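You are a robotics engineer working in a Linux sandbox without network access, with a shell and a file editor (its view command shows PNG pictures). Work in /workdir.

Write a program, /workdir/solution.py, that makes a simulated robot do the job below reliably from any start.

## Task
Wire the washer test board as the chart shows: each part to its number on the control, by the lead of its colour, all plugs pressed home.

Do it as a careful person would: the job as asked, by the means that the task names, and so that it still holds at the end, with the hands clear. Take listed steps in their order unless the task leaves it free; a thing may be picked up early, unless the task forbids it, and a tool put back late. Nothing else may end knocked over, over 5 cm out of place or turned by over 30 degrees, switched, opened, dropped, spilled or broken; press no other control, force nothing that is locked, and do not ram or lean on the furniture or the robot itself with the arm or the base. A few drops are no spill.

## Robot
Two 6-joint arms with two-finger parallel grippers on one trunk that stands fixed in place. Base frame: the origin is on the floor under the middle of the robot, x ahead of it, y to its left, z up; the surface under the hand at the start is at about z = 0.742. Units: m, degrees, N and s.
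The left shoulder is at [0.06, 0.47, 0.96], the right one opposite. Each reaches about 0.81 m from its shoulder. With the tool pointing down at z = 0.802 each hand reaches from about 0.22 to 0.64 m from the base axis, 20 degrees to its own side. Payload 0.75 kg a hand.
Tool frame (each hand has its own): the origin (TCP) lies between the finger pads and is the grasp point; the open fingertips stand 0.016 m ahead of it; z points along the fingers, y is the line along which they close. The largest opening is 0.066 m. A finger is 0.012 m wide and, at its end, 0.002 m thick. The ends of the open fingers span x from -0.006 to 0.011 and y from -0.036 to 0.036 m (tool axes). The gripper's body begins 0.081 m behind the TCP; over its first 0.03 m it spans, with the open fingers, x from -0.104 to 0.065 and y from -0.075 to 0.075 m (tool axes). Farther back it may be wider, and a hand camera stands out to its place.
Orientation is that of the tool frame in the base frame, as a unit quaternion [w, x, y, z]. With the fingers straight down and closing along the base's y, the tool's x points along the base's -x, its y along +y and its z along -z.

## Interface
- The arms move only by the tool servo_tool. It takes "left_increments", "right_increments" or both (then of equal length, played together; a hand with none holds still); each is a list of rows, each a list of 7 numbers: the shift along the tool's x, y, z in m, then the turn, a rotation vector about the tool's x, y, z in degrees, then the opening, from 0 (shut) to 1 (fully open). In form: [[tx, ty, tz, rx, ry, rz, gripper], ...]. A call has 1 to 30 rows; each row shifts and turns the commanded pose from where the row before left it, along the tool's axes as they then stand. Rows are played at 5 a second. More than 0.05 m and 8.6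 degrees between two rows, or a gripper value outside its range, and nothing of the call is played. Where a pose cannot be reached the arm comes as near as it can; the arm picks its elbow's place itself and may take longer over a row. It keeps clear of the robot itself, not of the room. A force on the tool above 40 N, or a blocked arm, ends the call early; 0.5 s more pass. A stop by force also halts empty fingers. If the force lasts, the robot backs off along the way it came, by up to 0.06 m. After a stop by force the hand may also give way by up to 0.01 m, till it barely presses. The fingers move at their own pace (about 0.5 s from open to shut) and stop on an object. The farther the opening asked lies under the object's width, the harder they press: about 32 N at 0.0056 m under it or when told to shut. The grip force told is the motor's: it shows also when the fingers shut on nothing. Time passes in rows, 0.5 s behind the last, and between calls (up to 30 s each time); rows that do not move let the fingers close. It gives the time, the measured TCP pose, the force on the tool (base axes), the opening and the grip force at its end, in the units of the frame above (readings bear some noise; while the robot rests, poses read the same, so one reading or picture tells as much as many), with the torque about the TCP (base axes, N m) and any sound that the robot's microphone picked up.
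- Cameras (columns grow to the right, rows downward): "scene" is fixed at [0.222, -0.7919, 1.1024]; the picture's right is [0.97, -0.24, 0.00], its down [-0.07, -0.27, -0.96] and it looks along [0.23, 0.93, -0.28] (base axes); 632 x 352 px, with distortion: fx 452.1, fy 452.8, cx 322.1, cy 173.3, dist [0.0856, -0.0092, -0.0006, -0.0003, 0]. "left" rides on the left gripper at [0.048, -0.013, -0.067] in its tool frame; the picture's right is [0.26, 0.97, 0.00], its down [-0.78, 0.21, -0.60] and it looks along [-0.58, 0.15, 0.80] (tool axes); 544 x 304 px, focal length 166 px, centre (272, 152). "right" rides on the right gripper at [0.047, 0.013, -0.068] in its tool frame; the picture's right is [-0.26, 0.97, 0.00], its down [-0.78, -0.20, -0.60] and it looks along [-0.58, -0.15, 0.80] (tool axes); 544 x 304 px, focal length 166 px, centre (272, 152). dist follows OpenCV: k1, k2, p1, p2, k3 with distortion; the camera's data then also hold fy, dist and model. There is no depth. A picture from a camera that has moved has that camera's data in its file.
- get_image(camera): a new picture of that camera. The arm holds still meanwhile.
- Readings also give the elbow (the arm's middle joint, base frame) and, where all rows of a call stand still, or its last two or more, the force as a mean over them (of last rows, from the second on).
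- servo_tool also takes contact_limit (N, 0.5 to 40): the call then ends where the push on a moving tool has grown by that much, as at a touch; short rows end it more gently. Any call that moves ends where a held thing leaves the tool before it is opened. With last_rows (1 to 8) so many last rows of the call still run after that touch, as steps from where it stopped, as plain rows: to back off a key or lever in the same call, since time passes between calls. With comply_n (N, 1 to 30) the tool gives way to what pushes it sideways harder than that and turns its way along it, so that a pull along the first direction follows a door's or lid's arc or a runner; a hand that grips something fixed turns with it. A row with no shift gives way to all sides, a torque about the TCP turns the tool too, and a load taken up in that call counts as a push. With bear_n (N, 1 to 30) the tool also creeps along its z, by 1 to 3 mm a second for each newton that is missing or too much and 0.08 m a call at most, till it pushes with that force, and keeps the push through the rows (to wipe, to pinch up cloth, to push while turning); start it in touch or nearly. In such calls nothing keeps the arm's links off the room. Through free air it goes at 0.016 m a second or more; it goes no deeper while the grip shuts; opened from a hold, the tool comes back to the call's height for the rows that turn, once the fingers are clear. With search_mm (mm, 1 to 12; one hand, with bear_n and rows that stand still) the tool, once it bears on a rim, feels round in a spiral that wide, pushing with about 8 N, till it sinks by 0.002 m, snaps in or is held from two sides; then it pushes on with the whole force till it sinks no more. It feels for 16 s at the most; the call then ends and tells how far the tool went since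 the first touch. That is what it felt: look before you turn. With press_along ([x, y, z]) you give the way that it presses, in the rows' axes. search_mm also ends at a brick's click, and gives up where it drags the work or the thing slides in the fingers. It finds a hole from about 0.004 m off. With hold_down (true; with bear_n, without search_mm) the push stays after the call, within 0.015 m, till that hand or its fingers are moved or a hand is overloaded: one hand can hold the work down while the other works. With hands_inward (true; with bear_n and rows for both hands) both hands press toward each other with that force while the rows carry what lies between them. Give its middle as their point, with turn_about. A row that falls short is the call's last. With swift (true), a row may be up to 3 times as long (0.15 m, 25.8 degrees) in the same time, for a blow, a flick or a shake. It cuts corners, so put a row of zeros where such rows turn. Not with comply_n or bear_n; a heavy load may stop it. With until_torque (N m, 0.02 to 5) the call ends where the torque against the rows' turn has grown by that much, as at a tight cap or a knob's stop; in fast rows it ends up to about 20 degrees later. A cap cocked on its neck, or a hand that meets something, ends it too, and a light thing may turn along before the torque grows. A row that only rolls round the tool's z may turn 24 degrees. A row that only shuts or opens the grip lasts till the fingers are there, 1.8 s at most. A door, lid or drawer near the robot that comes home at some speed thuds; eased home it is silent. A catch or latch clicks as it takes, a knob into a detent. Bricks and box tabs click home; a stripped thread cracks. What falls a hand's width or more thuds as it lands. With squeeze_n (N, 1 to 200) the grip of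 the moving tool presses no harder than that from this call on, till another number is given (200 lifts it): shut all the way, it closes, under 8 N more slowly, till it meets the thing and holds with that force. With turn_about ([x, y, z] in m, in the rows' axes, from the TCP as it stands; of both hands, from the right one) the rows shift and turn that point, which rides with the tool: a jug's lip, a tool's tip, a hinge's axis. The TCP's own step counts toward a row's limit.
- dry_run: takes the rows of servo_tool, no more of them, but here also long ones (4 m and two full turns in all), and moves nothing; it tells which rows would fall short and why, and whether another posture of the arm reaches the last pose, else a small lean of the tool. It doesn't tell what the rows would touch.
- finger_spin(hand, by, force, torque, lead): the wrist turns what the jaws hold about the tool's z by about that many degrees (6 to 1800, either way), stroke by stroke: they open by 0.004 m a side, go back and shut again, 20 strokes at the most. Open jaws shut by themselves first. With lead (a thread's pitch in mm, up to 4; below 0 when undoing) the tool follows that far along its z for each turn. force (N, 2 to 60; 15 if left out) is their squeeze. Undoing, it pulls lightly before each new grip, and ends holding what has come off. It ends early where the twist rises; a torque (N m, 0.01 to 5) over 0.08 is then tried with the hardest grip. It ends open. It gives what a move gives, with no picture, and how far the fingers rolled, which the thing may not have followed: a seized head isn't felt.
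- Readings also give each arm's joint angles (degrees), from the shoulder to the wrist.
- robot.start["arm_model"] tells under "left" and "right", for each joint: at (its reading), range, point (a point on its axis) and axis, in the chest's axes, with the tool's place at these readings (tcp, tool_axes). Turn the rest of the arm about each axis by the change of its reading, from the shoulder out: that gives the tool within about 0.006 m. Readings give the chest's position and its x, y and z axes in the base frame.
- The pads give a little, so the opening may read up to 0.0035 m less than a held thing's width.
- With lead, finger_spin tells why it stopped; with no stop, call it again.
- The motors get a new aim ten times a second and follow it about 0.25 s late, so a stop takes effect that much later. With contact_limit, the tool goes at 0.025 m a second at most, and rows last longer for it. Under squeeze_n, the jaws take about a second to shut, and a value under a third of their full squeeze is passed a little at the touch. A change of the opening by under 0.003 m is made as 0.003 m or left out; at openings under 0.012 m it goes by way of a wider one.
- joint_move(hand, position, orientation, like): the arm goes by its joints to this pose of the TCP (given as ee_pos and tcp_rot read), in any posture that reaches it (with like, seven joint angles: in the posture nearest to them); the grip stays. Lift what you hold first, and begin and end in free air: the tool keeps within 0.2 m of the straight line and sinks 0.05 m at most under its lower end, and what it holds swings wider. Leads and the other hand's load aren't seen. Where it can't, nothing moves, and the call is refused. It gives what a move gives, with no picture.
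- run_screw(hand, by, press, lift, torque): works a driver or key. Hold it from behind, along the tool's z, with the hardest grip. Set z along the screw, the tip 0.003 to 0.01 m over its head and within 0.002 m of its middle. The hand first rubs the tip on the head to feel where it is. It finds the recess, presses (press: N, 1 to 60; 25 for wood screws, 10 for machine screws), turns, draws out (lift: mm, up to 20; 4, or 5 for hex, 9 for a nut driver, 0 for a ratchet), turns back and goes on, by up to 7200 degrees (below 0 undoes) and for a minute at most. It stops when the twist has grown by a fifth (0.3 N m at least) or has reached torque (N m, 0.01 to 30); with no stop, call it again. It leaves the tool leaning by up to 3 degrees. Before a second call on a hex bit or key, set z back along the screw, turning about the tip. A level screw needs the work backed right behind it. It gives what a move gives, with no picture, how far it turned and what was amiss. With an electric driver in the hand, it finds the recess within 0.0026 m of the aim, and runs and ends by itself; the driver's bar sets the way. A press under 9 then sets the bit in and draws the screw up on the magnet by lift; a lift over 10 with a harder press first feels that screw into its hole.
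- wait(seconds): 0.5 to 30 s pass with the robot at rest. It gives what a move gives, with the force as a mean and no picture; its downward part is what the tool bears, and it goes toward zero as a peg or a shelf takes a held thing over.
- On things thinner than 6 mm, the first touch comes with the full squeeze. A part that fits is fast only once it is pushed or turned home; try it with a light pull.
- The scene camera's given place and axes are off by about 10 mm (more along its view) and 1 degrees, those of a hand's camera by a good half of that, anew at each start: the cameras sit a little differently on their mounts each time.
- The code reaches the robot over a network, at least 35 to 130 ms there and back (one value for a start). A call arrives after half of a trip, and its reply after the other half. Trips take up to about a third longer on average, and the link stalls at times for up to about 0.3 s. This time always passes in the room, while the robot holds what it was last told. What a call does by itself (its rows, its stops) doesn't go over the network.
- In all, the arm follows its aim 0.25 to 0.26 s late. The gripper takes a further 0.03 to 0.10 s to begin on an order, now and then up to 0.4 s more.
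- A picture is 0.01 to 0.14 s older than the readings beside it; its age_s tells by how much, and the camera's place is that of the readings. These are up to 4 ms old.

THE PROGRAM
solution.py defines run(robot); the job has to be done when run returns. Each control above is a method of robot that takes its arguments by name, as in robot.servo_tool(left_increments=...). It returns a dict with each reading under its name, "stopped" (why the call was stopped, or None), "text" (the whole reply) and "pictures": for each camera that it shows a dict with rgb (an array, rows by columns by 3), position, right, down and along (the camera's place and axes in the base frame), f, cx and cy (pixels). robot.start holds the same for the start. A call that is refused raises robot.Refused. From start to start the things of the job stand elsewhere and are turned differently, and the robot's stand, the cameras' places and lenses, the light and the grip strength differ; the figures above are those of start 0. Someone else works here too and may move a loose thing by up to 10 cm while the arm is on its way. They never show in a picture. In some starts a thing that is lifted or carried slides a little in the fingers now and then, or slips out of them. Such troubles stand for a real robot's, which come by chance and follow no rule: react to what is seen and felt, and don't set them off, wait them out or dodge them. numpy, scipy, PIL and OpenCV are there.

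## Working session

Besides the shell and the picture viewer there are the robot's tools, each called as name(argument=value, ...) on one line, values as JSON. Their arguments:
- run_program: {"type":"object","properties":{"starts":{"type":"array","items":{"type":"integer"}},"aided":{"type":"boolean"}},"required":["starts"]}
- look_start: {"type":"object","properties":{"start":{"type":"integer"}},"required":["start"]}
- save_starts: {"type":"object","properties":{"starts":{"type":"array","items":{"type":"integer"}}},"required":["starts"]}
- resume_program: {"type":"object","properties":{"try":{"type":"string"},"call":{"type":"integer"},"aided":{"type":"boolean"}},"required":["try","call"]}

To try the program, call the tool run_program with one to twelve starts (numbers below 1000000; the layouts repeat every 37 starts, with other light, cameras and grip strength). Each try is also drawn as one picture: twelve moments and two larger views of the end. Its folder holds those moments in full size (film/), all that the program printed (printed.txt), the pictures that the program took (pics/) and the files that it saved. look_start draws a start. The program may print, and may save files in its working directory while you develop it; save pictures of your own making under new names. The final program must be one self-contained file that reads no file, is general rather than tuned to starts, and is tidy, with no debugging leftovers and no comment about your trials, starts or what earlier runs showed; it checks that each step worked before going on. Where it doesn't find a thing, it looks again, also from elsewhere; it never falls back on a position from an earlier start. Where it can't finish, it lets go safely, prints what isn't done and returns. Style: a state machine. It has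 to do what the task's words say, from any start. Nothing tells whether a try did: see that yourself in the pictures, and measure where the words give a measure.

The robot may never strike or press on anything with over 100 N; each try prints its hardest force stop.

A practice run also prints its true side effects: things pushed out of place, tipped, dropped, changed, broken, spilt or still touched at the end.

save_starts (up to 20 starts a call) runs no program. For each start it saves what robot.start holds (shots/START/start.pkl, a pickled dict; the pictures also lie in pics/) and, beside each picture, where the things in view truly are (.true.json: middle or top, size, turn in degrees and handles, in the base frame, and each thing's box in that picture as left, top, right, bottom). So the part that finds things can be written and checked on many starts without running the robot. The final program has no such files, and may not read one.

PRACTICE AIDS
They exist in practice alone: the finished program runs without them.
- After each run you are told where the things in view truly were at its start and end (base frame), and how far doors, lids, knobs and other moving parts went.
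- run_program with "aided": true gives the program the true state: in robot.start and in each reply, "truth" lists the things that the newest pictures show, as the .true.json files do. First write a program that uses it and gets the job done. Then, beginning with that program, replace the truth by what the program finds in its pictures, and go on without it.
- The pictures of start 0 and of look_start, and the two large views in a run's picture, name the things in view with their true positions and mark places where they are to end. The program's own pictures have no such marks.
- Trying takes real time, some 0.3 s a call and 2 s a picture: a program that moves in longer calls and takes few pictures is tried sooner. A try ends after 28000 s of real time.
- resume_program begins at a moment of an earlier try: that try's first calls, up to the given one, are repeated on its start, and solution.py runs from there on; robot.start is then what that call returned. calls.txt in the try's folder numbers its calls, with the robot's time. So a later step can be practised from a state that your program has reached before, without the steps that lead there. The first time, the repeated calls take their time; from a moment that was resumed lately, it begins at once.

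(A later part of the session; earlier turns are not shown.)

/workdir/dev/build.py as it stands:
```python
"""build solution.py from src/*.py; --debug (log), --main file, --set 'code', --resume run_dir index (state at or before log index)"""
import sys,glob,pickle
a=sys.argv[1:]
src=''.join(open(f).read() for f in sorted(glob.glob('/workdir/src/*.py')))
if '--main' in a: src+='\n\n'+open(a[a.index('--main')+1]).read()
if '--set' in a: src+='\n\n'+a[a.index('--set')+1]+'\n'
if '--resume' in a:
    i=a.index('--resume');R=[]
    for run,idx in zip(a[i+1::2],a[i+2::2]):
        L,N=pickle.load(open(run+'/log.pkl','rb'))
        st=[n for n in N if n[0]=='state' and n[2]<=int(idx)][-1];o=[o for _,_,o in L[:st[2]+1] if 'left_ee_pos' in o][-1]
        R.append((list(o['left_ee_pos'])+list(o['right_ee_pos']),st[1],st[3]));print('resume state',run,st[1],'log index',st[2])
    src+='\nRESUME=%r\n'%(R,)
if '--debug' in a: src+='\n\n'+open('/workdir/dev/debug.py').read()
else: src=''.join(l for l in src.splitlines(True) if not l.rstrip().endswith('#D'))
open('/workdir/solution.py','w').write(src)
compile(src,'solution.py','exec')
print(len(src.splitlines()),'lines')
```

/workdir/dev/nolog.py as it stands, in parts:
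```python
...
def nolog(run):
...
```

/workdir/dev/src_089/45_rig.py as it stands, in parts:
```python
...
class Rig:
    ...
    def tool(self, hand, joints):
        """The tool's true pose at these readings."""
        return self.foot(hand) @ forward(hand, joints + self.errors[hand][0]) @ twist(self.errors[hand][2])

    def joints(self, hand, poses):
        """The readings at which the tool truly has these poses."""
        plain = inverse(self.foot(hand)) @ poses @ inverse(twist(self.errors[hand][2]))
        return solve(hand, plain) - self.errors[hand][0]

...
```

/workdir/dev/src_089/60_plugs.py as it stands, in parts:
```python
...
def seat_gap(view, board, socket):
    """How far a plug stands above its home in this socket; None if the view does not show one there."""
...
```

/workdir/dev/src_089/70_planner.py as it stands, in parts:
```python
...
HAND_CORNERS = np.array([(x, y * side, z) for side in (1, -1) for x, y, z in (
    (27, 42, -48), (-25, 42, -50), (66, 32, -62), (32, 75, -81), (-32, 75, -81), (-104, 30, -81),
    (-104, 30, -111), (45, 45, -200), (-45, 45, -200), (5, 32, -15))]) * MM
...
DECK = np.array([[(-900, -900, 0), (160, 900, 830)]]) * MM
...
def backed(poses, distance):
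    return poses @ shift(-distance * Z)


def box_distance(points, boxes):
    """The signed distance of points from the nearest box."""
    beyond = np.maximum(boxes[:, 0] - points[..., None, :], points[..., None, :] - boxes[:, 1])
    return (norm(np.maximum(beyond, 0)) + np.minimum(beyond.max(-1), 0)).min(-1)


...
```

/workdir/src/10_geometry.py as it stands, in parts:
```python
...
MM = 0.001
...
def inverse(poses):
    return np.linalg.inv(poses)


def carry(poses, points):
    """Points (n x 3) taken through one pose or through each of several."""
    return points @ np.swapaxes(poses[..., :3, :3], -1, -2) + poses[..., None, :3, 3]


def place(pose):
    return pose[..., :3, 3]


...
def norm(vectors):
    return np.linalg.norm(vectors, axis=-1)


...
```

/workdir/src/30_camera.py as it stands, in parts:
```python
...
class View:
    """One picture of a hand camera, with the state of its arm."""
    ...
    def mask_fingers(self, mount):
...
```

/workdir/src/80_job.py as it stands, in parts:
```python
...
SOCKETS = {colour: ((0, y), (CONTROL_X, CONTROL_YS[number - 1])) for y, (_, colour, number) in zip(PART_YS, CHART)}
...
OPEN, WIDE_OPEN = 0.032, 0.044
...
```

View /workdir/runs/089_start3054/film.png

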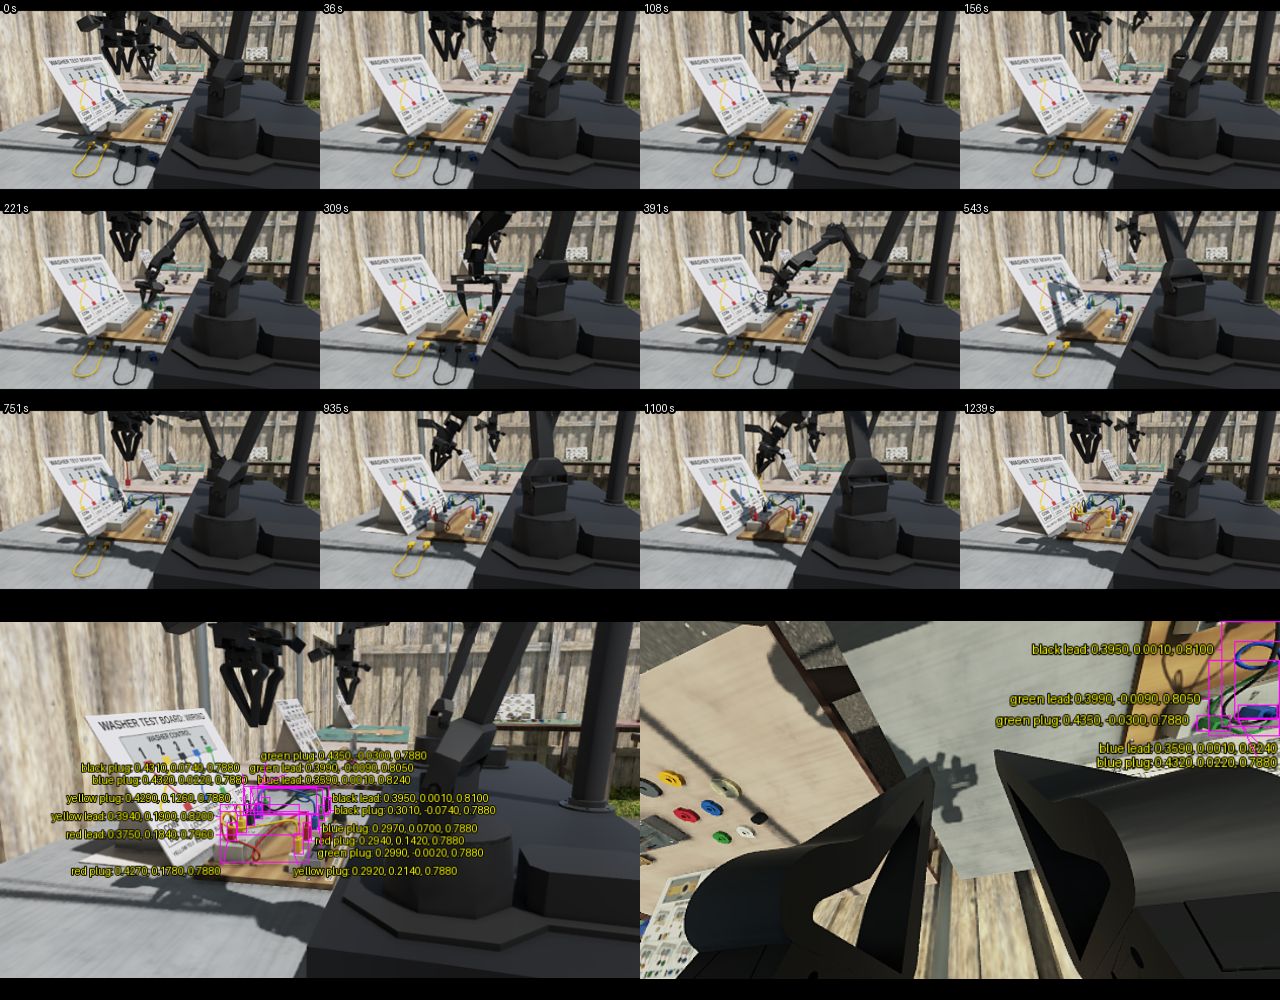

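```bash
cd /workdir && cat > dev/verify.py <<'EOF'
"""verify.py file: lines 'start lying_z  y:x,y,z x,y,z r:... b:... g:... k:...' -> fit of the socket pattern"""
import sys,re,numpy as np
S={'y':((0,144),(134.7,52)),'r':((0,72),(134.7,104)),'b':((0,0),(134.7,-52)),'g':((0,-72),(134.7,-104)),'k':((0,-144),(134.7,0))}
for line in open(sys.argv[1]):
    w=line.split();v=np.array([float(x) for x in w[2:]]).reshape(5,2,3)
    v=np.array([p[np.argsort(p[:,0])] for p in v]).reshape(-1,3);m=np.array([S[c] for c in 'yrbgk']).reshape(-1,2)
    a,b=(q[:,0]+1j*q[:,1] for q in (m,v));a,b=a-a.mean(),b-b.mean();r=(b*a.conj()).sum();r/=abs(r)
    print(w[0],'worst xy miss %.1f mm'%abs(a*r-b).max(),'height over lying %d..%d'%(v[:,2].min()-float(w[1]),v[:,2].max()-float(w[1])))
EOF
cat > /tmp/e89.txt <<'EOF'
3034 753 379 215 805 521 136 805 386 143 805 516 188 805 530 32 805 393 72 805 399 0 805 535 -19 805 526 84 805 406 -71 805
3036 749 473 -21 801 342 75 801 475 31 801 340 3 801 337 -69 801 470 -125 801 469 -177 801 336 -141 801 333 -213 801 472 -73 801
3039 751 395 181 803 528 86 803 393 109 803 528 138 803 525 -18 803 392 37 803 523 -70 803 390 -35 803 526 34 803 389 -107 803
3041 746 357 161 798 485 63 798 488 115 798 353 90 798 348 18 798 480 -41 798 477 -93 798 345 -54 798 482 11 798 341 -125 798
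3043 752 394 119 804 531 32 804 529 84 804 396 48 804 535 -71 804 399 -25 804 402 -97 804 537 -123 804 532 -20 804 404 -168 804
3046 750 335 115 801 476 33 801 472 84 801 340 44 801 345 -28 801 483 -71 801 350 -100 801 486 -123 801 478 -19 801 355 -172 801
3051 753 443 75 805 565 -32 805 571 20 805 434 3 805 553 -135 805 425 -68 805 547 -187 805 418 -140 805 409 -211 805 559 -84 805
3052 741 426 130 792 570 54 793 563 106 792 434 59 792 442 -13 792 581 -49 792 587 -101 792 450 -84 792 576 3 793 459 -156 792
3053 745 365 212 797 497 116 797 498 169 797 363 140 797 494 12 797 361 68 797 360 -4 797 494 -40 797 496 65 797 358 -76 797
3054 736 292 214 788 429 126 788 427 178 788 294 142 788 297 70 788 432 22 788 299 -2 788 435 -30 788 431 74 788 301 -74 788
3055 745 465 107 797 588 0 797 457 36 797 593 52 797 575 -104 797 448 -36 797 439 -107 797 569 -155 797 431 -179 797 581 -52 797
3056 753 423 243 804 567 169 805 561 219 805 432 172 804 441 101 804 580 65 804 450 29 804 587 14 804 458 -42 804 574 117 805
EOF
python3 dev/verify.py /tmp/e89.txt
cat > /tmp/t4.py <<'EOF'
exec(open('/workdir/dev/nolog.py').read())
job,view,F=nolog('089_start3054')
print(place(job.rig.board))
for f in F:
    if 'right' in f:
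        p=json.load(open(f[:-3]+'json'))
        if p['position'][0]<0.3:
            v=view(f);T=job.rig.tool('right',v.joints)
            print(v.index,(place(T)*1000).round(),v.joints.round(),round(box_distance(carry(T,HAND_CORNERS),DECK).min()*1000))
EOF
python3 /tmp/t4.py; cat runs/089_start3054/pics/$(ls runs/089_start3054/pics | grep json | sed -n 20p)
```

```text
3034 worst xy miss 1.1 mm height over lying 52..52
3036 worst xy miss 0.8 mm height over lying 52..52
3039 worst xy miss 0.9 mm height over lying 52..52
3041 worst xy miss 1.3 mm height over lying 52..52
3043 worst xy miss 1.3 mm height over lying 52..52
3046 worst xy miss 1.2 mm height over lying 51..51
3051 worst xy miss 0.9 mm height over lying 52..52
3052 worst xy miss 0.8 mm height over lying 51..52
3053 worst xy miss 0.9 mm height over lying 52..52
3054 worst xy miss 0.7 mm height over lying 52..52
3055 worst xy miss 1.0 mm height over lying 52..52
3056 worst xy miss 1.2 mm height over lying 51..52
[0.292 0.068 0.777]
030_right [ 293. -388. 1021.] [ 19. -19. 117.   1.  82.  19.] 242
033_right [ 295. -210. 1029.] [48.  0. 95. -0. 85. 48.] 249
039_right [324. -31. 936.] [57. 34. 64.  5. 81. 87.] 189
041_right [293.   7. 905.] [ 72.  29.  81. -25.  55.  69.] 110
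046_right [ 277.  -57. 1032.] [ 48.  -1. 126. 110.  35. -21.] 173
056_right [ 247. -163.  928.] [ 59.   5. 109.   0.  63.  -0.] 126
114_right [292.  -2. 844.] [ 74.  36.  84. -34.  54.  94.] 56
125_right [290.  -3. 802.] [ 75.  40.  85. -37.  49.  98.] 41
131_right [ 257. -191.  842.] [ 69.  11. 126. -36.  43.  53.] 42
133_right [ 322. -198.  863.] [ 47.  17. 107.  -2.  58. -19.] 139
372_right [294. -74. 844.] [ 72.  26. 104. -43.  46. 103.] 54
383_right [293. -75. 804.] [ 72.  30. 105. -47.  41. 108.] 44
388_right [ 285. -254.  854.] [ 55.   5. 128. -24.  46.   4.] 85
390_right [ 323. -313.  850.] [ 21.   3. 133.  26.  39. -65.] 128
394_right [ 307. -313.  820.] [ 28.  10. 129.  10.  43. -47.] 110
396_right [ 300. -310.  774.] [ 29.  18. 131.  12.  35. -49.] 79
403_right [ 307. -315.  809.] [ 28.  12. 128.   9.  43. -46.] 106
444_right [ 186. -193.  874.] [ 66.   4. 123.   0.  55.  -2.] 60
446_right [ 235. -234.  852.] [ 37.   8. 128.  30.  53. -73.] 68
448_right [ 158. -180.  873.] [ 80.   6. 122. -15.  57.  20.] 51
450_right [ 214. -225.  868.] [ 53.  -3. 134.  12.  42. -26.] 60
453_right [ 242. -228.  859.] [ 43.   8. 124.  19.  55. -36.] 77
455_right [ 161. -196.  867.] [ 82.   1. 130. -22.  49.  52.] 42
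457_right [ 260. -231.  865.] [ 51.   7. 122.  -1.  54. -17.] 86
461_right [ 234. -219.  865.] [ 65.   5. 126. -17.  51.   7.] 58
463_right [ 245. -164.  818.] [ 52.  29. 101.  14.  70. 151.] 64
465_right [ 233. -175.  777.] [ 53.  32. 106.  14.  61. 150.] 50
478_right [ 245. -172.  801.] [ 52.  30. 103.  13.  67. 151.] 63
733_right [280. -78. 864.] [ 73.  22. 104. -38.  48.  98.] 62
737_right [279.  -4. 861.] [ 76.  34.  84. -34.  56.  94.] 60
{"position": [0.2945, 0.0084, 1.0083], "right": [0.712, 0.7021, 0.0093], "down": [0.5964, -0.6116, 0.52], "along": [0.3708, -0.3646, -0.8542], "f": 166.3, "cx": 272.0, "cy": 152.0, "age_s": 0.02}
```

```bash
cd /workdir && sed -n '124,140p;436,464p' runs/089_start3054/calls.txt | tr '\n' ';'; echo; python3 - <<'EOF'
import json,glob
for f in sorted(glob.glob('/workdir/runs/089_start3054/pics/*.json')):
    n=int(f.split('/')[-1].split('_')[0])
    if 52<n<66 or 124<n<142 or 236<n<300 or 436<n<464 or 515<n<560:
        p=json.load(open(f));print(f.split('/')[-1][:-5],[round(1000*x) for x in p['position']],end='; ')
EOF
```

```text
124 220.4 s servo_tool;125 221.1 s servo_tool;126 221.9 s servo_tool;127 222.7 s servo_tool;128 223.4 s servo_tool;129 224.6 s servo_tool;130 226.0 s servo_tool;131 226.0 s get_image;132 236.1 s servo_tool;133 238.5 s servo_tool;134 241.9 s servo_tool;135 241.9 s get_image;136 242.0 s get_image;137 243.4 s servo_tool;138 244.2 s servo_tool;139 245.0 s servo_tool;140 245.7 s servo_tool;436 755.9 s servo_tool;437 755.9 s get_image;438 756.0 s get_image;439 757.5 s servo_tool;440 758.2 s servo_tool;441 759.5 s servo_tool;442 760.6 s servo_tool;443 761.6 s servo_tool;444 761.6 s get_image;445 761.7 s get_image;446 765.6 s servo_tool;447 771.8 s servo_tool;448 778.4 s wait;449 783.6 s servo_tool;450 786.1 s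 wait;451 787.9 s servo_tool;452 788.0 s get_image;453 789.4 s servo_tool;454 790.2 s servo_tool;455 791.0 s servo_tool;456 792.3 s servo_tool;457 793.1 s servo_tool;458 795.6 s servo_tool;459 796.6 s servo_tool;460 813.4 s servo_tool;461 814.1 s servo_tool;462 814.2 s get_image;463 815.2 s servo_tool;464 815.3 s get_image;
054_right [320, -234, 985]; 056_right [212, -192, 994]; 060_right [337, -243, 920]; 062_right [386, -324, 908]; 064_right [445, -285, 928]; 125_right [212, 16, 837]; 131_right [186, -202, 886]; 133_right [295, -226, 932]; 135_right [382, -299, 893]; 137_right [325, -216, 923]; 140_right [375, -299, 910]; 243_right [348, 40, 882]; 256_right [346, 43, 835]; 260_right [349, -196, 915]; 262_right [406, -278, 895]; 264_right [444, -236, 924]; 267_right [300, -200, 854]; 269_right [324, -206, 816]; 282_right [307, -202, 843]; 286_left [396, 126, 1020]; 287_right [380, -83, 1020]; 293_left [383, 97, 1025]; 294_right [400, -132, 1012]; 299_left [376, 72, 1069]; 444_right [158, -221, 943]; 446_right [248, -294, 903]; 448_right [113, -204, 936]; 450_right [192, -270, 928]; 453_right [234, -270, 926]; 455_right [97, -210, 919]; 457_right [235, -260, 934]; 459_right [325, -333, 894]; 461_right [191, -242, 928]; 463_right [296, -106, 862]; 522_left [214, 124, 830]; 527_left [292, 443, 895]; 529_left [242, 338, 925]; 531_left [298, 445, 901]; 533_left [287, 341, 893]; 535_left [281, 348, 851]; 542_left [285, 345, 888]; 546_left [360, 107, 1093]; 547_right [373, -11, 1040]; 557_left [436, 184, 968]; 558_right [372, 18, 1049]; 
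```

run_program(starts=[3058,3059,3060,3061,3062,3063,3064,3065,3066,3067,3068,3069])

```text
start 3058: the program ran to its end; ended at 1120 s after 622 calls; force stops 0; side effects: none; picture: runs/090_start3058/film.png
truly, at the start (base frame, m): yellow lead middle [0.535, 0.363, 0.745]; yellow plug middle [0.502, 0.263, 0.748], turned 175.0 degrees; yellow plug middle [0.549, 0.259, 0.748], turned 175.0 degrees; red lead middle [0.266, -0.356, 0.745]; red plug middle [0.287, -0.253, 0.748], turned -24.0 degrees; red plug middle [0.33, -0.272, 0.748], turned -24.0 degrees; blue lead middle [0.277, 0.357, 0.745]; blue plug middle [0.252, 0.254, 0.748], turned 153.0 degrees; green lead middle [0.497, -0.323, 0.745]; green plug middle [0.509, -0.218, 0.748], turned -20.0 degrees; green plug middle [0.555, -0.234, 0.748], turned -20.0 degrees; black lead middle [0.385, 0.37, 0.745]; black plug middle [0.332, 0.278, 0.748], turned 163.0 degrees; black plug middle [0.378, 0.264, 0.748], turned 163.0 degrees; wiring chart middle [0.701, 0.129, 0.875], turned -87.0 degrees
truly, at the end (base frame, m): yellow lead middle [0.432, 0.15, 0.837]; yellow plug middle [0.33, 0.149, 0.8], turned 94.0 degrees; yellow plug middle [0.469, 0.065, 0.8], turned -86.0 degrees; red lead middle [0.436, 0.12, 0.818]; red plug middle [0.334, 0.077, 0.8], turned -86.0 degrees; red plug middle [0.467, 0.117, 0.8], turned 94.0 degrees; blue lead middle [0.405, -0.059, 0.834]; blue plug middle [0.339, 0.005, 0.8], turned 92.0 degrees; blue plug middle [0.476, -0.038, 0.8], turned -87.0 degrees; green lead middle [0.451, -0.059, 0.813]; green plug middle [0.479, -0.091, 0.8], turned 94.0 degrees; green plug middle [0.343, -0.067, 0.8], turned 94.0 degrees; black lead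 middle [0.414, -0.071, 0.817]; black plug middle [0.473, 0.013, 0.8], turned -86.0 degrees; black plug middle [0.347, -0.138, 0.8], turned -87.0 degrees

start 3059: the program ran to its end; ended at 1289 s after 725 calls; force stops 0; side effects: none; picture: runs/090_start3059/film.png
truly, at the start (base frame, m): yellow lead middle [0.57, 0.356, 0.751]; yellow plug middle [0.569, 0.25, 0.754], turned -167.0 degrees; yellow plug middle [0.615, 0.261, 0.754], turned -167.0 degrees; red lead middle [0.396, -0.355, 0.751]; red plug middle [0.313, -0.291, 0.754], turned 39.0 degrees; red plug middle [0.35, -0.26, 0.754], turned 39.0 degrees; blue lead middle [0.314, 0.345, 0.751]; blue plug middle [0.254, 0.257, 0.754], turned 159.0 degrees; blue plug middle [0.299, 0.24, 0.754], turned 159.0 degrees; green lead middle [0.634, -0.331, 0.751]; green plug middle [0.564, -0.251, 0.754], turned 28.0 degrees; green plug middle [0.606, -0.229, 0.754], turned 28.0 degrees; black lead middle [0.458, 0.347, 0.751]; black plug middle [0.458, 0.24, 0.754], turned -167.0 degrees; black plug middle [0.504, 0.251, 0.754], turned -167.0 degrees
truly, at the end (base frame, m): yellow lead middle [0.463, 0.142, 0.844]; yellow plug middle [0.504, 0.068, 0.806], turned -83.0 degrees; yellow plug middle [0.361, 0.146, 0.806], turned 96.0 degrees; red lead middle [0.448, 0.12, 0.815]; red plug middle [0.499, 0.119, 0.806], turned 96.0 degrees; red plug middle [0.369, 0.074, 0.806], turned -85.0 degrees; blue lead middle [0.454, -0.043, 0.814]; blue plug middle [0.376, 0.003, 0.806], turned 96.0 degrees; blue plug middle [0.515, -0.036, 0.806], turned -84.0 degrees; green lead middle [0.476, -0.099, 0.813]; green plug middle [0.384, -0.069, 0.806], turned 95.0 degrees; green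 plug middle [0.52, -0.087, 0.806], turned 95.0 degrees; black lead middle [0.445, -0.07, 0.818]; black plug middle [0.391, -0.141, 0.806], turned -82.0 degrees; black plug middle [0.509, 0.016, 0.806], turned -84.0 degrees

start 3060: the program ran to its end; ended at 1189 s after 646 calls; force stops 0; side effects: none; picture: runs/090_start3060/film.png
truly, at the start (base frame, m): yellow lead middle [0.511, 0.268, 0.747]; yellow plug middle [0.485, 0.165, 0.75], turned 179.0 degrees; yellow plug middle [0.533, 0.164, 0.75], turned 179.0 degrees; red lead middle [0.381, -0.428, 0.747]; red plug middle [0.333, -0.333, 0.75], turned 13.0 degrees; red plug middle [0.38, -0.322, 0.75], turned 13.0 degrees; blue lead middle [0.251, 0.263, 0.747]; blue plug middle [0.268, 0.159, 0.75], turned -157.0 degrees; blue plug middle [0.313, 0.177, 0.75], turned -157.0 degrees; green lead middle [0.481, -0.463, 0.747]; green plug middle [0.44, -0.366, 0.75], turned 10.0 degrees; green plug middle [0.487, -0.358, 0.75], turned 10.0 degrees; black lead middle [0.42, 0.277, 0.747]; black plug middle [0.391, 0.175, 0.75], turned 177.0 degrees; black plug middle [0.438, 0.172, 0.75], turned 177.0 degrees; wiring chart middle [0.687, -0.014, 0.876], turned -88.0 degrees
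truly, at the end (base frame, m): yellow lead middle [0.478, 0.063, 0.839]; yellow plug middle [0.385, 0.057, 0.802], turned 91.0 degrees; yellow plug middle [0.522, -0.03, 0.802], turned -89.0 degrees; red lead middle [0.492, -0.01, 0.822]; red plug middle [0.521, 0.021, 0.802], turned -88.0 degrees; red plug middle [0.387, -0.014, 0.801], turned -90.0 degrees; blue lead middle [0.463, -0.137, 0.807]; blue plug middle [0.389, -0.087, 0.801], turned 91.0 degrees; blue plug middle [0.525, -0.134, 0.801], turned -89.0 degrees; green lead middle [0.472, -0.2, 0.807]; green plug middle [0.527, -0.187, 0.801], turned -89.0 degrees; green plug middle [0.392, -0.159, 0.801], turned 91.0 degrees; black lead middle [0.477, -0.184, 0.869]; black plug middle [0.394, -0.23, 0.801], turned -87.0 degrees; black plug middle [0.523, -0.083, 0.801], turned 91.0 degrees

start 3061: the program ran to its end; ended at 1151 s after 638 calls; force stops 0; side effects: none; picture: runs/090_start3061/film.png
truly, at the start (base frame, m): yellow lead middle [0.66, 0.229, 0.742]; yellow plug middle [0.609, 0.136, 0.745], turned 164.0 degrees; yellow plug middle [0.655, 0.123, 0.745], turned 164.0 degrees; red lead middle [0.285, -0.392, 0.742]; red plug middle [0.291, -0.286, 0.745], turned -16.0 degrees; red plug middle [0.337, -0.3, 0.745], turned -16.0 degrees; blue lead middle [0.391, 0.264, 0.742]; blue plug middle [0.367, 0.16, 0.745], turned -179.0 degrees; blue plug middle [0.415, 0.161, 0.745], turned -179.0 degrees; green lead middle [0.417, -0.422, 0.742]; green plug middle [0.426, -0.317, 0.745], turned -18.0 degrees; green plug middle [0.472, -0.332, 0.745], turned -18.0 degrees; black lead middle [0.545, 0.256, 0.742]; black plug middle [0.488, 0.166, 0.745], turned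 160.0 degrees; black plug middle [0.533, 0.15, 0.745], turned 160.0 degrees
truly, at the end (base frame, m): yellow lead middle [0.516, -0.01, 0.83]; yellow plug middle [0.457, 0.059, 0.797], turned 85.0 degrees; yellow plug middle [0.58, -0.048, 0.797], turned 83.0 degrees; red lead middle [0.544, 0.019, 0.816]; red plug middle [0.449, -0.013, 0.797], turned -97.0 degrees; red plug middle [0.586, 0.004, 0.797], turned 84.0 degrees; blue lead middle [0.49, -0.155, 0.837]; blue plug middle [0.568, -0.151, 0.797], turned -96.0 degrees; blue plug middle [0.441, -0.085, 0.797], turned -97.0 degrees; green lead middle [0.54, -0.152, 0.816]; green plug middle [0.562, -0.203, 0.797], turned 84.0 degrees; green plug middle [0.433, -0.156, 0.797], turned 85.0 degrees; black lead middle [0.492, -0.177, 0.836]; black plug middle [0.425, -0.228, 0.797], turned -97.0 degrees; black plug middle [0.574, -0.1, 0.797], turned -97.0 degrees

start 3062: the program ran to its end; ended at 1255 s after 652 calls; force stops 0; side effects: none; picture: runs/090_start3062/film.png
truly, at the start (base frame, m): yellow lead middle [0.56, 0.394, 0.747]; yellow plug middle [0.578, 0.292, 0.749], turned -156.0 degrees; yellow plug middle [0.623, 0.308, 0.749], turned -156.0 degrees; red lead middle [0.415, -0.35, 0.746]; red plug middle [0.41, -0.245, 0.749], turned -11.0 degrees; red plug middle [0.457, -0.254, 0.749], turned -11.0 degrees; blue lead middle [0.423, 0.363, 0.746]; blue plug middle [0.4, 0.259, 0.749], turned -179.0 degrees; blue plug middle [0.448, 0.26, 0.749], turned -179.0 degrees; green lead middle [0.569, -0.381, 0.746]; green plug middle [0.509, -0.294, 0.749], turned 22.0 degrees; green plug middle [0.553, -0.276, 0.749], turned 22.0 degrees; black lead middle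 [0.502, 0.37, 0.747]; black plug middle [0.488, 0.264, 0.749], turned -175.0 degrees; black plug middle [0.535, 0.27, 0.749], turned -172.0 degrees
truly, at the end (base frame, m): yellow lead middle [0.565, 0.153, 0.843]; yellow plug middle [0.47, 0.156, 0.8], turned 89.0 degrees; yellow plug middle [0.604, 0.063, 0.8], turned -90.0 degrees; red lead middle [0.566, 0.117, 0.826]; red plug middle [0.604, 0.115, 0.8], turned -89.0 degrees; red plug middle [0.47, 0.084, 0.8], turned -91.0 degrees; blue lead middle [0.543, -0.023, 0.807]; blue plug middle [0.603, -0.041, 0.801], turned -91.0 degrees; green lead middle [0.56, -0.098, 0.809]; green plug middle [0.469, -0.06, 0.8], turned 89.0 degrees; green plug middle [0.603, -0.092, 0.8], turned 90.0 degrees; black lead middle [0.534, -0.063, 0.816]; black plug middle [0.469, -0.132, 0.8], turned -89.0 degrees; black plug middle [0.604, 0.011, 0.8], turned -92.0 degrees

start 3063: the program ran to its end; ended at 1236 s after 671 calls; force stops 0; side effects: none; picture: runs/090_start3063/film.png
truly, at the start (base frame, m): yellow lead middle [0.51, 0.398, 0.745]; yellow plug middle [0.445, 0.315, 0.748], turned 155.0 degrees; yellow plug middle [0.488, 0.295, 0.748], turned 155.0 degrees; red lead middle [0.314, -0.358, 0.745]; red plug middle [0.287, -0.255, 0.748], turned 1.0 degrees; red plug middle [0.335, -0.254, 0.748], turned 1.0 degrees; blue lead middle [0.311, 0.293, 0.745]; blue plug middle [0.242, 0.213, 0.748], turned 153.0 degrees; blue plug middle [0.284, 0.191, 0.748], turned 153.0 degrees; green lead middle [0.495, -0.355, 0.745]; green plug middle [0.476, -0.251, 0.748], turned -3.0 degrees; green plug middle [0.524, -0.254, 0.748], turned -3.0 degrees; black lead middle [0.389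, 0.343, 0.745]; black plug middle [0.369, 0.239, 0.748], turned -178.0 degrees; black plug middle [0.417, 0.24, 0.748], turned -178.0 degrees; wiring chart middle [0.717, 0.046, 0.874], turned -78.0 degrees
truly, at the end (base frame, m): yellow lead middle [0.469, 0.127, 0.844]; yellow plug middle [0.516, 0.059, 0.799], turned 97.0 degrees; yellow plug middle [0.372, 0.135, 0.799], turned 97.0 degrees; red lead middle [0.462, 0.118, 0.802]; red plug middle [0.38, 0.064, 0.799], turned -85.0 degrees; red plug middle [0.51, 0.111, 0.799], turned 96.0 degrees; blue lead middle [0.465, -0.048, 0.808]; blue plug middle [0.389, -0.008, 0.799], turned 97.0 degrees; blue plug middle [0.528, -0.044, 0.799], turned -84.0 degrees; green lead middle [0.49, -0.106, 0.808]; green plug middle [0.397, -0.079, 0.8], turned 97.0 degrees; green plug middle [0.534, -0.095, 0.8], turned 96.0 degrees; black lead middle [0.487, -0.086, 0.856]; black plug middle [0.521, 0.007, 0.8], turned 96.0 degrees; black plug middle [0.405, -0.151, 0.799], turned -83.0 degrees

start 3064: the program ran to its end; ended at 1300 s after 700 calls; force stops 0; side effects: none; picture: runs/090_start3064/film.png
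truly, at the start (base frame, m): yellow lead middle [0.558, 0.318, 0.736]; yellow plug middle [0.519, 0.219, 0.74], turned 172.0 degrees; yellow plug middle [0.567, 0.212, 0.74], turned 172.0 degrees; red lead middle [0.321, -0.378, 0.736]; red plug middle [0.337, -0.273, 0.74], turned -22.0 degrees; red plug middle [0.381, -0.291, 0.74], turned -22.0 degrees; blue lead middle [0.262, 0.315, 0.736]; blue plug middle [0.285, 0.211, 0.74], turned -154.0 degrees; blue plug middle [0.328, 0.232, 0.74], turned -154.0 degrees; green lead middle [0.509, -0.397, 0.736]; green plug middle [0.476, -0.297, 0.74], turned 5.0 degrees; green plug middle [0.524, -0.293, 0.74], turned 5.0 degrees; black lead middle [0.389, 0.333, 0.736]; black plug middle [0.382, 0.227, 0.74], turned -171.0 degrees; black plug middle [0.43, 0.235, 0.74], turned -171.0 degrees
truly, at the end (base frame, m): yellow lead middle [0.47, 0.093, 0.833]; yellow plug middle [0.374, 0.1, 0.791], turned 88.0 degrees; yellow plug middle [0.504, 0.003, 0.791], turned -92.0 degrees; red lead middle [0.451, 0.067, 0.797]; red plug middle [0.507, 0.055, 0.791], turned 88.0 degrees; red plug middle [0.371, 0.029, 0.791], turned -93.0 degrees; blue lead middle [0.427, -0.126, 0.83]; blue plug middle [0.368, -0.044, 0.791], turned -92.0 degrees; blue plug middle [0.5, -0.101, 0.791], turned -93.0 degrees; green lead middle [0.456, -0.154, 0.801]; green plug middle [0.365, -0.115, 0.791], turned 88.0 degrees; green plug middle [0.497, -0.153, 0.791], turned 88.0 degrees; black lead middle [0.456, -0.144, 0.84]; black plug middle [0.502, -0.049, 0.791], turned -93.0 degrees; black plug middle [0.362, -0.187, 0.791], turned -92.0 degrees
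In lift: stopped in row 4 (left hand): the held thing left the tool; the commanded pose is now the measured one

start 3065: the program ran to its end; ended at 1192 s after 669 calls; force stops 0; side effects: none; picture: runs/090_start3065/film.png
truly, at the start (base frame, m): yellow lead middle [0.463, 0.262, 0.737]; yellow plug middle [0.463, 0.156, 0.74], turned -167.0 degrees; yellow plug middle [0.51, 0.167, 0.74], turned -167.0 degrees; red lead middle [0.256, -0.474, 0.737]; red plug middle [0.275, -0.37, 0.74], turned -24.0 degrees; red plug middle [0.319, -0.389, 0.74], turned -24.0 degrees; blue lead middle [0.227, 0.261, 0.737]; blue plug middle [0.242, 0.156, 0.74], turned -159.0 degrees; blue plug middle [0.287, 0.173, 0.74], turned -159.0 degrees; green lead middle [0.509, -0.467, 0.737]; green plug middle [0.459, -0.373, 0.74], turned 15.0 degrees; green plug middle [0.506, -0.361, 0.74], turned 15.0 degrees; black lead middle [0.377, 0.235, 0.737]; black plug middle [0.344, 0.134, 0.74], turned 175.0 degrees; black plug middle [0.392, 0.13, 0.74], turned 175.0 degrees
truly, at the end (base frame, m): yellow lead middle [0.403, -0.054, 0.836]; yellow plug middle [0.48, -0.057, 0.791], turned 87.0 degrees; yellow plug middle [0.351, 0.043, 0.791], turned 88.0 degrees; red lead middle [0.448, -0.044, 0.813]; red plug middle [0.483, -0.004, 0.792], turned -93.0 degrees; red plug middle [0.347, -0.028, 0.791], turned -93.0 degrees; blue lead middle [0.417, -0.157, 0.799]; blue plug middle [0.343, -0.1, 0.791], turned 86.0 degrees; blue plug middle [0.474, -0.16, 0.791], turned -94.0 degrees; green lead middle [0.426, -0.216, 0.8]; green plug middle [0.339, -0.172, 0.791], turned 87.0 degrees; green plug middle [0.47, -0.212, 0.791], turned 86.0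 degrees; black lead middle [0.425, -0.206, 0.855]; black plug middle [0.334, -0.244, 0.791], turned -93.0 degrees; black plug middle [0.476, -0.109, 0.792], turned 86.0 degrees

start 3066: the program ran to its end; ended at 1203 s after 664 calls; force stops 0; side effects: none; picture: runs/090_start3066/film.png
truly, at the start (base frame, m): yellow lead middle [0.602, 0.268, 0.75]; yellow plug middle [0.562, 0.17, 0.754], turned 171.0 degrees; yellow plug middle [0.61, 0.163, 0.754], turned 171.0 degrees; red lead middle [0.388, -0.457, 0.75]; red plug middle [0.356, -0.357, 0.754], turned 4.0 degrees; red plug middle [0.404, -0.353, 0.754], turned 4.0 degrees; blue lead middle [0.235, 0.325, 0.751]; blue plug middle [0.268, 0.22, 0.754], turned -151.0 degrees; blue plug middle [0.302, 0.25, 0.755], turned -155.0 degrees; green lead middle [0.497, -0.418, 0.75]; green plug middle [0.466, -0.317, 0.754], turned 4.0 degrees; green plug middle [0.514, -0.313, 0.754], turned 4.0 degrees; black lead middle [0.332, 0.267, 0.75]; black plug middle [0.364, 0.165, 0.754], turned -151.0 degrees; black plug middle [0.405, 0.19, 0.754], turned -148.0 degrees; wiring chart middle [0.712, -0.129, 0.88], turned -78.0 degrees
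truly, at the end (base frame, m): yellow lead middle [0.455, 0.067, 0.848]; yellow plug middle [0.359, 0.067, 0.805], turned 93.0 degrees; yellow plug middle [0.496, -0.021, 0.805], turned -87.0 degrees; red lead middle [0.46, -0.012, 0.827]; red plug middle [0.494, 0.031, 0.805], turned -89.0 degrees; red plug middle [0.361, -0.004, 0.805], turned -90.0 degrees; blue lead middle [0.435, -0.124, 0.814]; blue plug middle [0.499, -0.125, 0.805], turned -90.0 degrees; blue plug middle [0.363, -0.077, 0.805], turned -89.0 degrees; green lead middle [0.449, -0.109, 0.831]; green plug middle [0.5, -0.177, 0.805], turned -89.0 degrees; green plug middle [0.365, -0.148, 0.805], turned 92.0 degrees; black lead middle [0.455, -0.161, 0.86]; black plug middle [0.497, -0.073, 0.805], turned 91.0 degrees; black plug middle [0.367, -0.22, 0.805], turned -88.0 degrees

start 3067: the program ran to its end; ended at 1324 s after 718 calls; force stops 1, the hardest at 40 N; side effects: none; picture: runs/090_start3067/film.png
truly, at the start (base frame, m): yellow lead middle [0.57, 0.459, 0.746]; yellow plug middle [0.542, 0.356, 0.749], turned 178.0 degrees; yellow plug middle [0.59, 0.355, 0.749], turned 178.0 degrees; red lead middle [0.374, -0.3, 0.746]; red plug middle [0.389, -0.196, 0.749], turned -21.0 degrees; red plug middle [0.434, -0.213, 0.749], turned -21.0 degrees; blue lead middle [0.279, 0.365, 0.746]; blue plug middle [0.289, 0.26, 0.749], turned -162.0 degrees; blue plug middle [0.334, 0.275, 0.749], turned -162.0 degrees; green lead middle [0.592, -0.32, 0.746]; green plug middle [0.556, -0.221, 0.749], turned 7.0 degrees; green plug middle [0.603, -0.215, 0.749], turned 7.0 degrees; black lead middle [0.471, 0.451, 0.746]; black plug middle [0.437, 0.351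, 0.749], turned 174.0 degrees; black plug middle [0.485, 0.346, 0.749], turned 174.0 degrees; wiring chart middle [0.748, 0.091, 0.876], turned -91.0 degrees
truly, at the end (base frame, m): yellow lead middle [0.522, 0.177, 0.837]; yellow plug middle [0.416, 0.201, 0.801], turned 94.0 degrees; yellow plug middle [0.559, 0.122, 0.801], turned 95.0 degrees; red lead middle [0.505, 0.182, 0.803]; red plug middle [0.423, 0.129, 0.801], turned -84.0 degrees; red plug middle [0.553, 0.174, 0.801], turned 96.0 degrees; blue lead middle [0.521, 0.07, 0.814]; blue plug middle [0.568, 0.018, 0.801], turned -84.0 degrees; blue plug middle [0.43, 0.057, 0.801], turned 94.0 degrees; green lead middle [0.525, -0.056, 0.802]; green plug middle [0.436, -0.015, 0.801], turned 95.0 degrees; green plug middle [0.573, -0.034, 0.801], turned -85.0 degrees; black lead middle [0.526, -0.034, 0.825]; black plug middle [0.563, 0.07, 0.801], turned -85.0 degrees; black plug middle [0.443, -0.086, 0.801], turned -84.0 degrees

start 3068: the program ran to its end; ended at 1254 s after 662 calls; force stops 0; side effects: none; picture: runs/090_start3068/film.png
truly, at the start (base frame, m): yellow lead middle [0.536, 0.447, 0.741]; yellow plug middle [0.544, 0.342, 0.744], turned -163.0 degrees; yellow plug middle [0.589, 0.356, 0.744], turned -163.0 degrees; red lead middle [0.327, -0.28, 0.741]; red plug middle [0.339, -0.175, 0.744], turned -20.0 degrees; red plug middle [0.384, -0.191, 0.744], turned -20.0 degrees; blue lead middle [0.257, 0.448, 0.741]; blue plug middle [0.242, 0.343, 0.744], turned -175.0 degrees; blue plug middle [0.29, 0.347, 0.744], turned -175.0 degrees; green lead middle [0.514, -0.265, 0.741]; green plug middle [0.494, -0.161, 0.744], turned -2.0 degrees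; green plug middle [0.542, -0.163, 0.744], turned -2.0 degrees; black lead middle [0.4, 0.497, 0.741]; black plug middle [0.38, 0.393, 0.744], turned -178.0 degrees; black plug middle [0.428, 0.395, 0.744], turned -178.0 degrees; wiring chart middle [0.736, 0.033, 0.871], turned -93.0 degrees
truly, at the end (base frame, m): yellow lead middle [0.448, 0.237, 0.839]; yellow plug middle [0.489, 0.162, 0.796], turned -84.0 degrees; yellow plug middle [0.348, 0.241, 0.796], turned 95.0 degrees; red lead middle [0.428, 0.219, 0.802]; red plug middle [0.485, 0.214, 0.796], turned 96.0 degrees; red plug middle [0.354, 0.17, 0.796], turned -86.0 degrees; blue lead middle [0.452, 0.111, 0.81]; blue plug middle [0.498, 0.058, 0.796], turned -84.0 degrees; blue plug middle [0.361, 0.098, 0.796], turned 94.0 degrees; green lead middle [0.461, -0.005, 0.803]; green plug middle [0.367, 0.026, 0.796], turned 95.0 degrees; green plug middle [0.503, 0.007, 0.796], turned 95.0 degrees; black lead middle [0.46, 0.022, 0.829]; black plug middle [0.494, 0.11, 0.796], turned 95.0 degrees; black plug middle [0.373, -0.045, 0.796], turned -85.0 degrees

start 3069: the program ran to its end; ended at 1414 s after 769 calls; force stops 0; side effects: none; picture: runs/090_start3069/film.png
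truly, at the start (base frame, m): yellow lead middle [0.618, 0.386, 0.735]; yellow plug middle [0.572, 0.29, 0.738], turned 168.0 degrees; yellow plug middle [0.619, 0.28, 0.738], turned 168.0 degrees; red lead middle [0.442, -0.328, 0.735]; red plug middle [0.416, -0.226, 0.738], turned 1.0 degrees; red plug middle [0.464, -0.225, 0.738], turned 1.0 degrees; blue lead middle [0.412, 0.378, 0.736]; blue plug middle [0.353, 0.296, 0.738], turned 159.0 degrees; blue plug middle [0.37, 0.281, 0.738], turned 146.0 degrees; green lead middle [0.557, -0.35, 0.735]; green plug middle [0.546, -0.245, 0.738], turned -7.0 degrees; green plug middle [0.594, -0.251, 0.738], turned -7.0 degrees; black lead middle [0.463, 0.363, 0.736]; black plug middle [0.439, 0.259, 0.738], turned 180.0 degrees; black plug middle [0.484, 0.259, 0.738], turned -180.0 degrees
truly, at the end (base frame, m): yellow lead middle [0.541, 0.127, 0.818]; yellow plug middle [0.441, 0.145, 0.79], turned 92.0 degrees; yellow plug middle [0.578, 0.058, 0.79], turned 92.0 degrees; red lead middle [0.521, 0.119, 0.797]; red plug middle [0.576, 0.11, 0.79], turned 92.0 degrees; red plug middle [0.443, 0.074, 0.79], turned -89.0 degrees; blue lead middle [0.515, -0.034, 0.799]; blue plug middle [0.581, -0.046, 0.79], turned -90.0 degrees; blue plug middle [0.445, 0.001, 0.79], turned -87.0 degrees; green lead middle [0.534, -0.117, 0.791]; green plug middle [0.448, -0.071, 0.79], turned 92.0 degrees; green plug middle [0.583, -0.098, 0.79], turned -87.0 degrees; black lead middle [0.538, -0.062, 0.808]; black plug middle [0.45, -0.142, 0.79], turned 94.0 degrees; black plug middle [0.579, 0.006, 0.79], turned -89.0 degrees
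In hand_over: the plug has turned between the fingers
```

```bash
cd /workdir && cmp solution.py runs/090_start3062/solution.py && echo same; cat > /tmp/e90.txt <<'EOF'
3058 748 330 149 800 469 65 800 334 77 800 467 117 800 339 5 800 476 -38 800 479 -91 800 343 -67 800 473 13 800 347 -138 800
3059 754 504 68 806 361 146 806 499 119 806 369 74 806 376 3 806 515 -36 806 384 -69 806 520 -87 806 391 -141 806 509 16 806
3060 750 385 57 802 522 -30 802 521 21 802 387 -14 801 389 -87 801 525 -134 801 527 -187 801 392 -159 801 394 -230 801 523 -83 801
3061 745 457 59 797 580 -48 797 449 -13 797 586 4 797 568 -151 797 441 -85 797 562 -203 797 433 -156 797 425 -228 797 574 -100 797
3063 748 516 59 799 372 135 799 380 64 799 510 111 799 389 -8 799 528 -44 799 397 -79 800 534 -95 800 521 7 800 405 -151 799
3064 740 374 100 791 504 3 791 507 55 791 371 29 791 368 -44 791 500 -101 791 365 -115 791 497 -153 791 502 -49 791 362 -187 791
3065 740 480 -57 791 351 43 791 483 -4 792 347 -28 791 343 -100 791 474 -160 791 339 -172 791 470 -212 791 334 -244 791 476 -109 792
3066 754 359 67 805 496 -21 805 494 31 805 361 -4 805 499 -125 805 363 -77 805 500 -177 805 365 -148 805 497 -73 805 367 -220 805
3067 749 416 201 801 559 122 801 423 129 801 553 174 801 568 18 801 430 57 801 436 -15 801 573 -34 801 563 70 801 443 -86 801
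3068 744 489 162 796 348 241 796 485 214 796 354 170 796 498 58 796 361 98 796 367 26 796 503 7 796 494 110 796 373 -45 796
3069 738 441 145 790 578 58 790 576 110 790 443 74 790 581 -46 790 445 1 790 448 -71 790 583 -98 790 450 -142 790 579 6 790
EOF
python3 dev/verify.py /tmp/e90.txt; cat dev/sheet.py; ls runs/090_start3062/pics | grep png | sort -n | tail -14; grep -v "servo_tool$\|get_image$\|wait$" runs/090_start3067/calls.txt | head
```

```text
same
3058 worst xy miss 0.8 mm height over lying 52..52
3059 worst xy miss 0.9 mm height over lying 52..52
3060 worst xy miss 0.9 mm height over lying 51..52
3061 worst xy miss 0.7 mm height over lying 52..52
3063 worst xy miss 1.3 mm height over lying 51..52
3064 worst xy miss 0.8 mm height over lying 51..51
3065 worst xy miss 1.1 mm height over lying 51..52
3066 worst xy miss 0.6 mm height over lying 51..51
3067 worst xy miss 0.9 mm height over lying 52..52
3068 worst xy miss 0.9 mm height over lying 52..52
3069 worst xy miss 0.8 mm height over lying 52..52
"""sheet.py run out cols call-numbers..."""
import sys,glob,cv2,numpy as np
run,out,cols=sys.argv[1],sys.argv[2],int(sys.argv[3])
F=[f for f in sorted(glob.glob(f'/workdir/runs/{run}/pics/*.png'),key=lambda f:int(f.split('/')[-1].split('_')[0])) if 'scene' not in f and '/000_' not in f]
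C=[l.split() for l in open(f'/workdir/runs/{run}/calls.txt') if 'get_image' in l]
print(len(F),len(C))
M={int(c[0]):(f,c[1]) for c,f in zip(C,F)}
ims=[]
for i in sys.argv[4:]:
    f,t=M[int(i)]
    im=cv2.resize(cv2.imread(f),(544,304));cv2.putText(im,f'{i} {t}s '+f.split('/')[-1],(4,16),0,0.55,(0,255,255),2);ims.append(im)
while len(ims)%cols: ims.append(ims[0]*0)
cv2.imwrite(out,np.vstack([np.hstack(ims[i:i+cols]) for i in range(0,len(ims),cols)]))
639_left.png
655_left.png
660_left.png
662_left.png
666_left.png
670_left.png
675_left.png
677_left.png
681_left.png
685_left.png
690_right.png
694_right.png
698_right.png
703_right.png
```

View /workdir/runs/090_start3062/film.png

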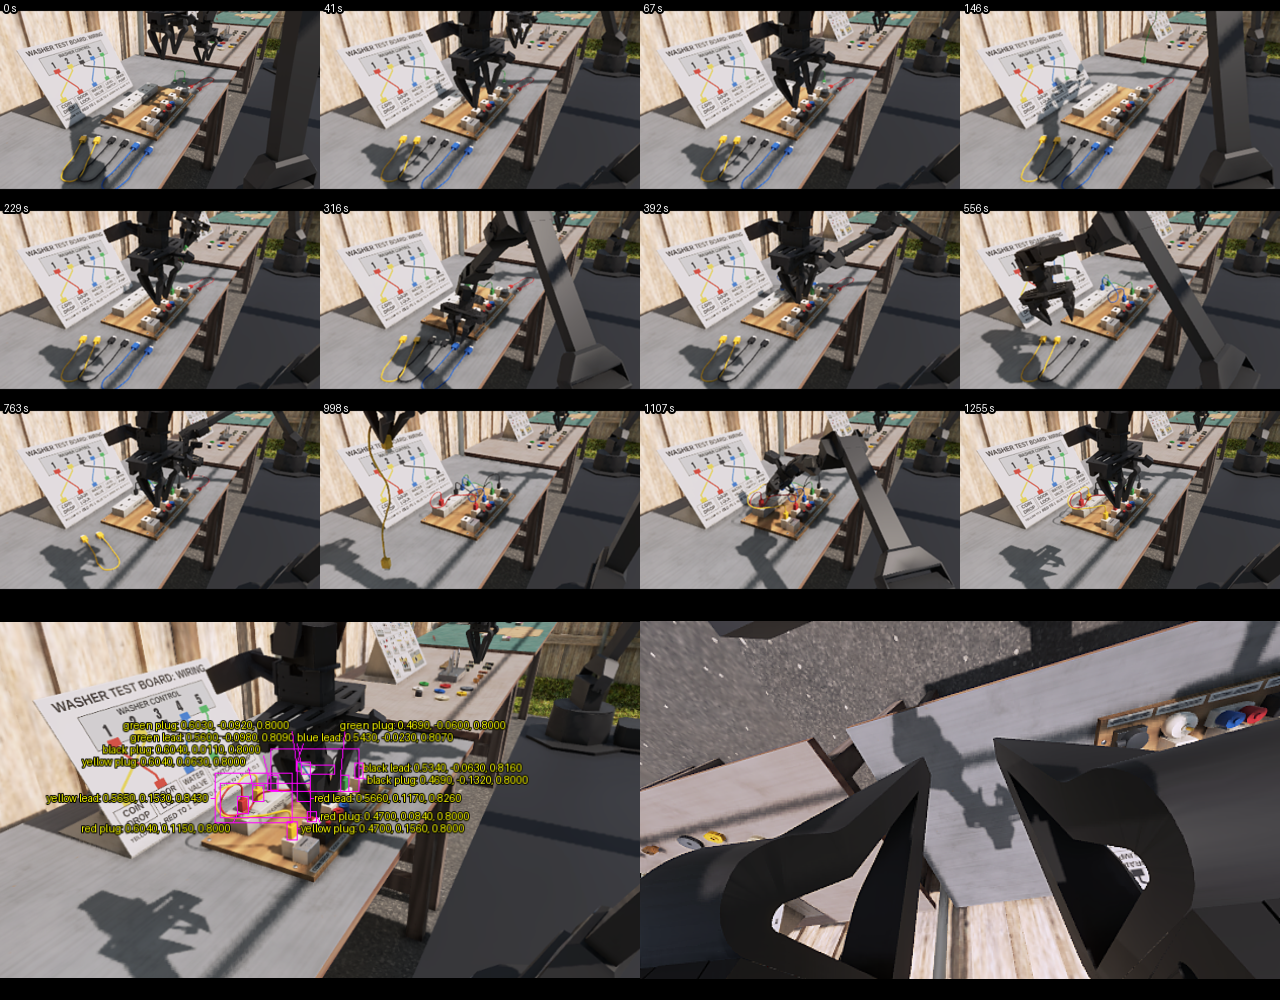

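```bash
cd /workdir && cat > /tmp/t5.py <<'EOF'
exec(open('/workdir/dev/nolog.py').read())
job,view,F=nolog('090_start3062')
rig=job.rig;ims=[]
for f in F[-11:]:
    v=view(f);T=inverse(rig.board)@rig.tool(v.hand,v.joints)
    so=min((s for p in SOCKETS.values() for s in p),key=lambda s:norm(place(backed(T,-0.045))[:2]/MM-s))
    print(v.index,so)
    if so in((0,0),(0,72)):
        v2=View(dict(json.load(open(f[:-3]+'json')),rgb=cv2.imread(f)[...,::-1]),v.hand,v.joints,OPEN);v2.pose=v.pose;v2.mask_fingers(rig.mount[v.hand])
        print('   gap mm',seat_gap(v2,rig.board,so)/MM)
        ims.append(cv2.resize(cv2.imread(f)[:230,110:430],None,fx=2,fy=2,interpolation=cv2.INTER_CUBIC))
cv2.imwrite('view/c3062.png',np.hstack(ims))
EOF
python3 /tmp/t5.py
```

```text
662_left (0, 0)
seat (0, 0) 1.089901765230616 0.805489126225468
   gap mm 1.089901765230616
666_left (0, 72)
seat (0, 72) 0.8128677609367048 0.7689721797927636
   gap mm 0.8128677609367048
670_left (0, 144)
675_left (134.7, 0)
677_left (134.7, 0)
681_left (134.7, 52)
685_left (134.7, 104)
690_right (0, -144)
694_right (0, -72)
698_right (134.7, -104)
703_right (134.7, -52)
```

View /workdir/view/c3062.png

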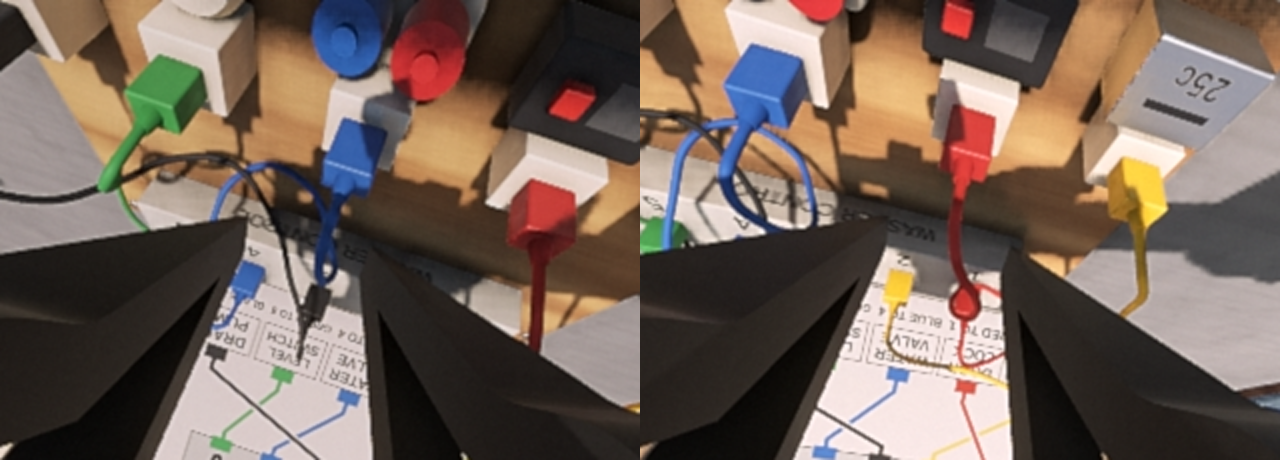

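```bash
cd /workdir && cp solution.py dev/solution_089_final.py && python3 dev/build.py --debug
```

```text
1825 lines
```

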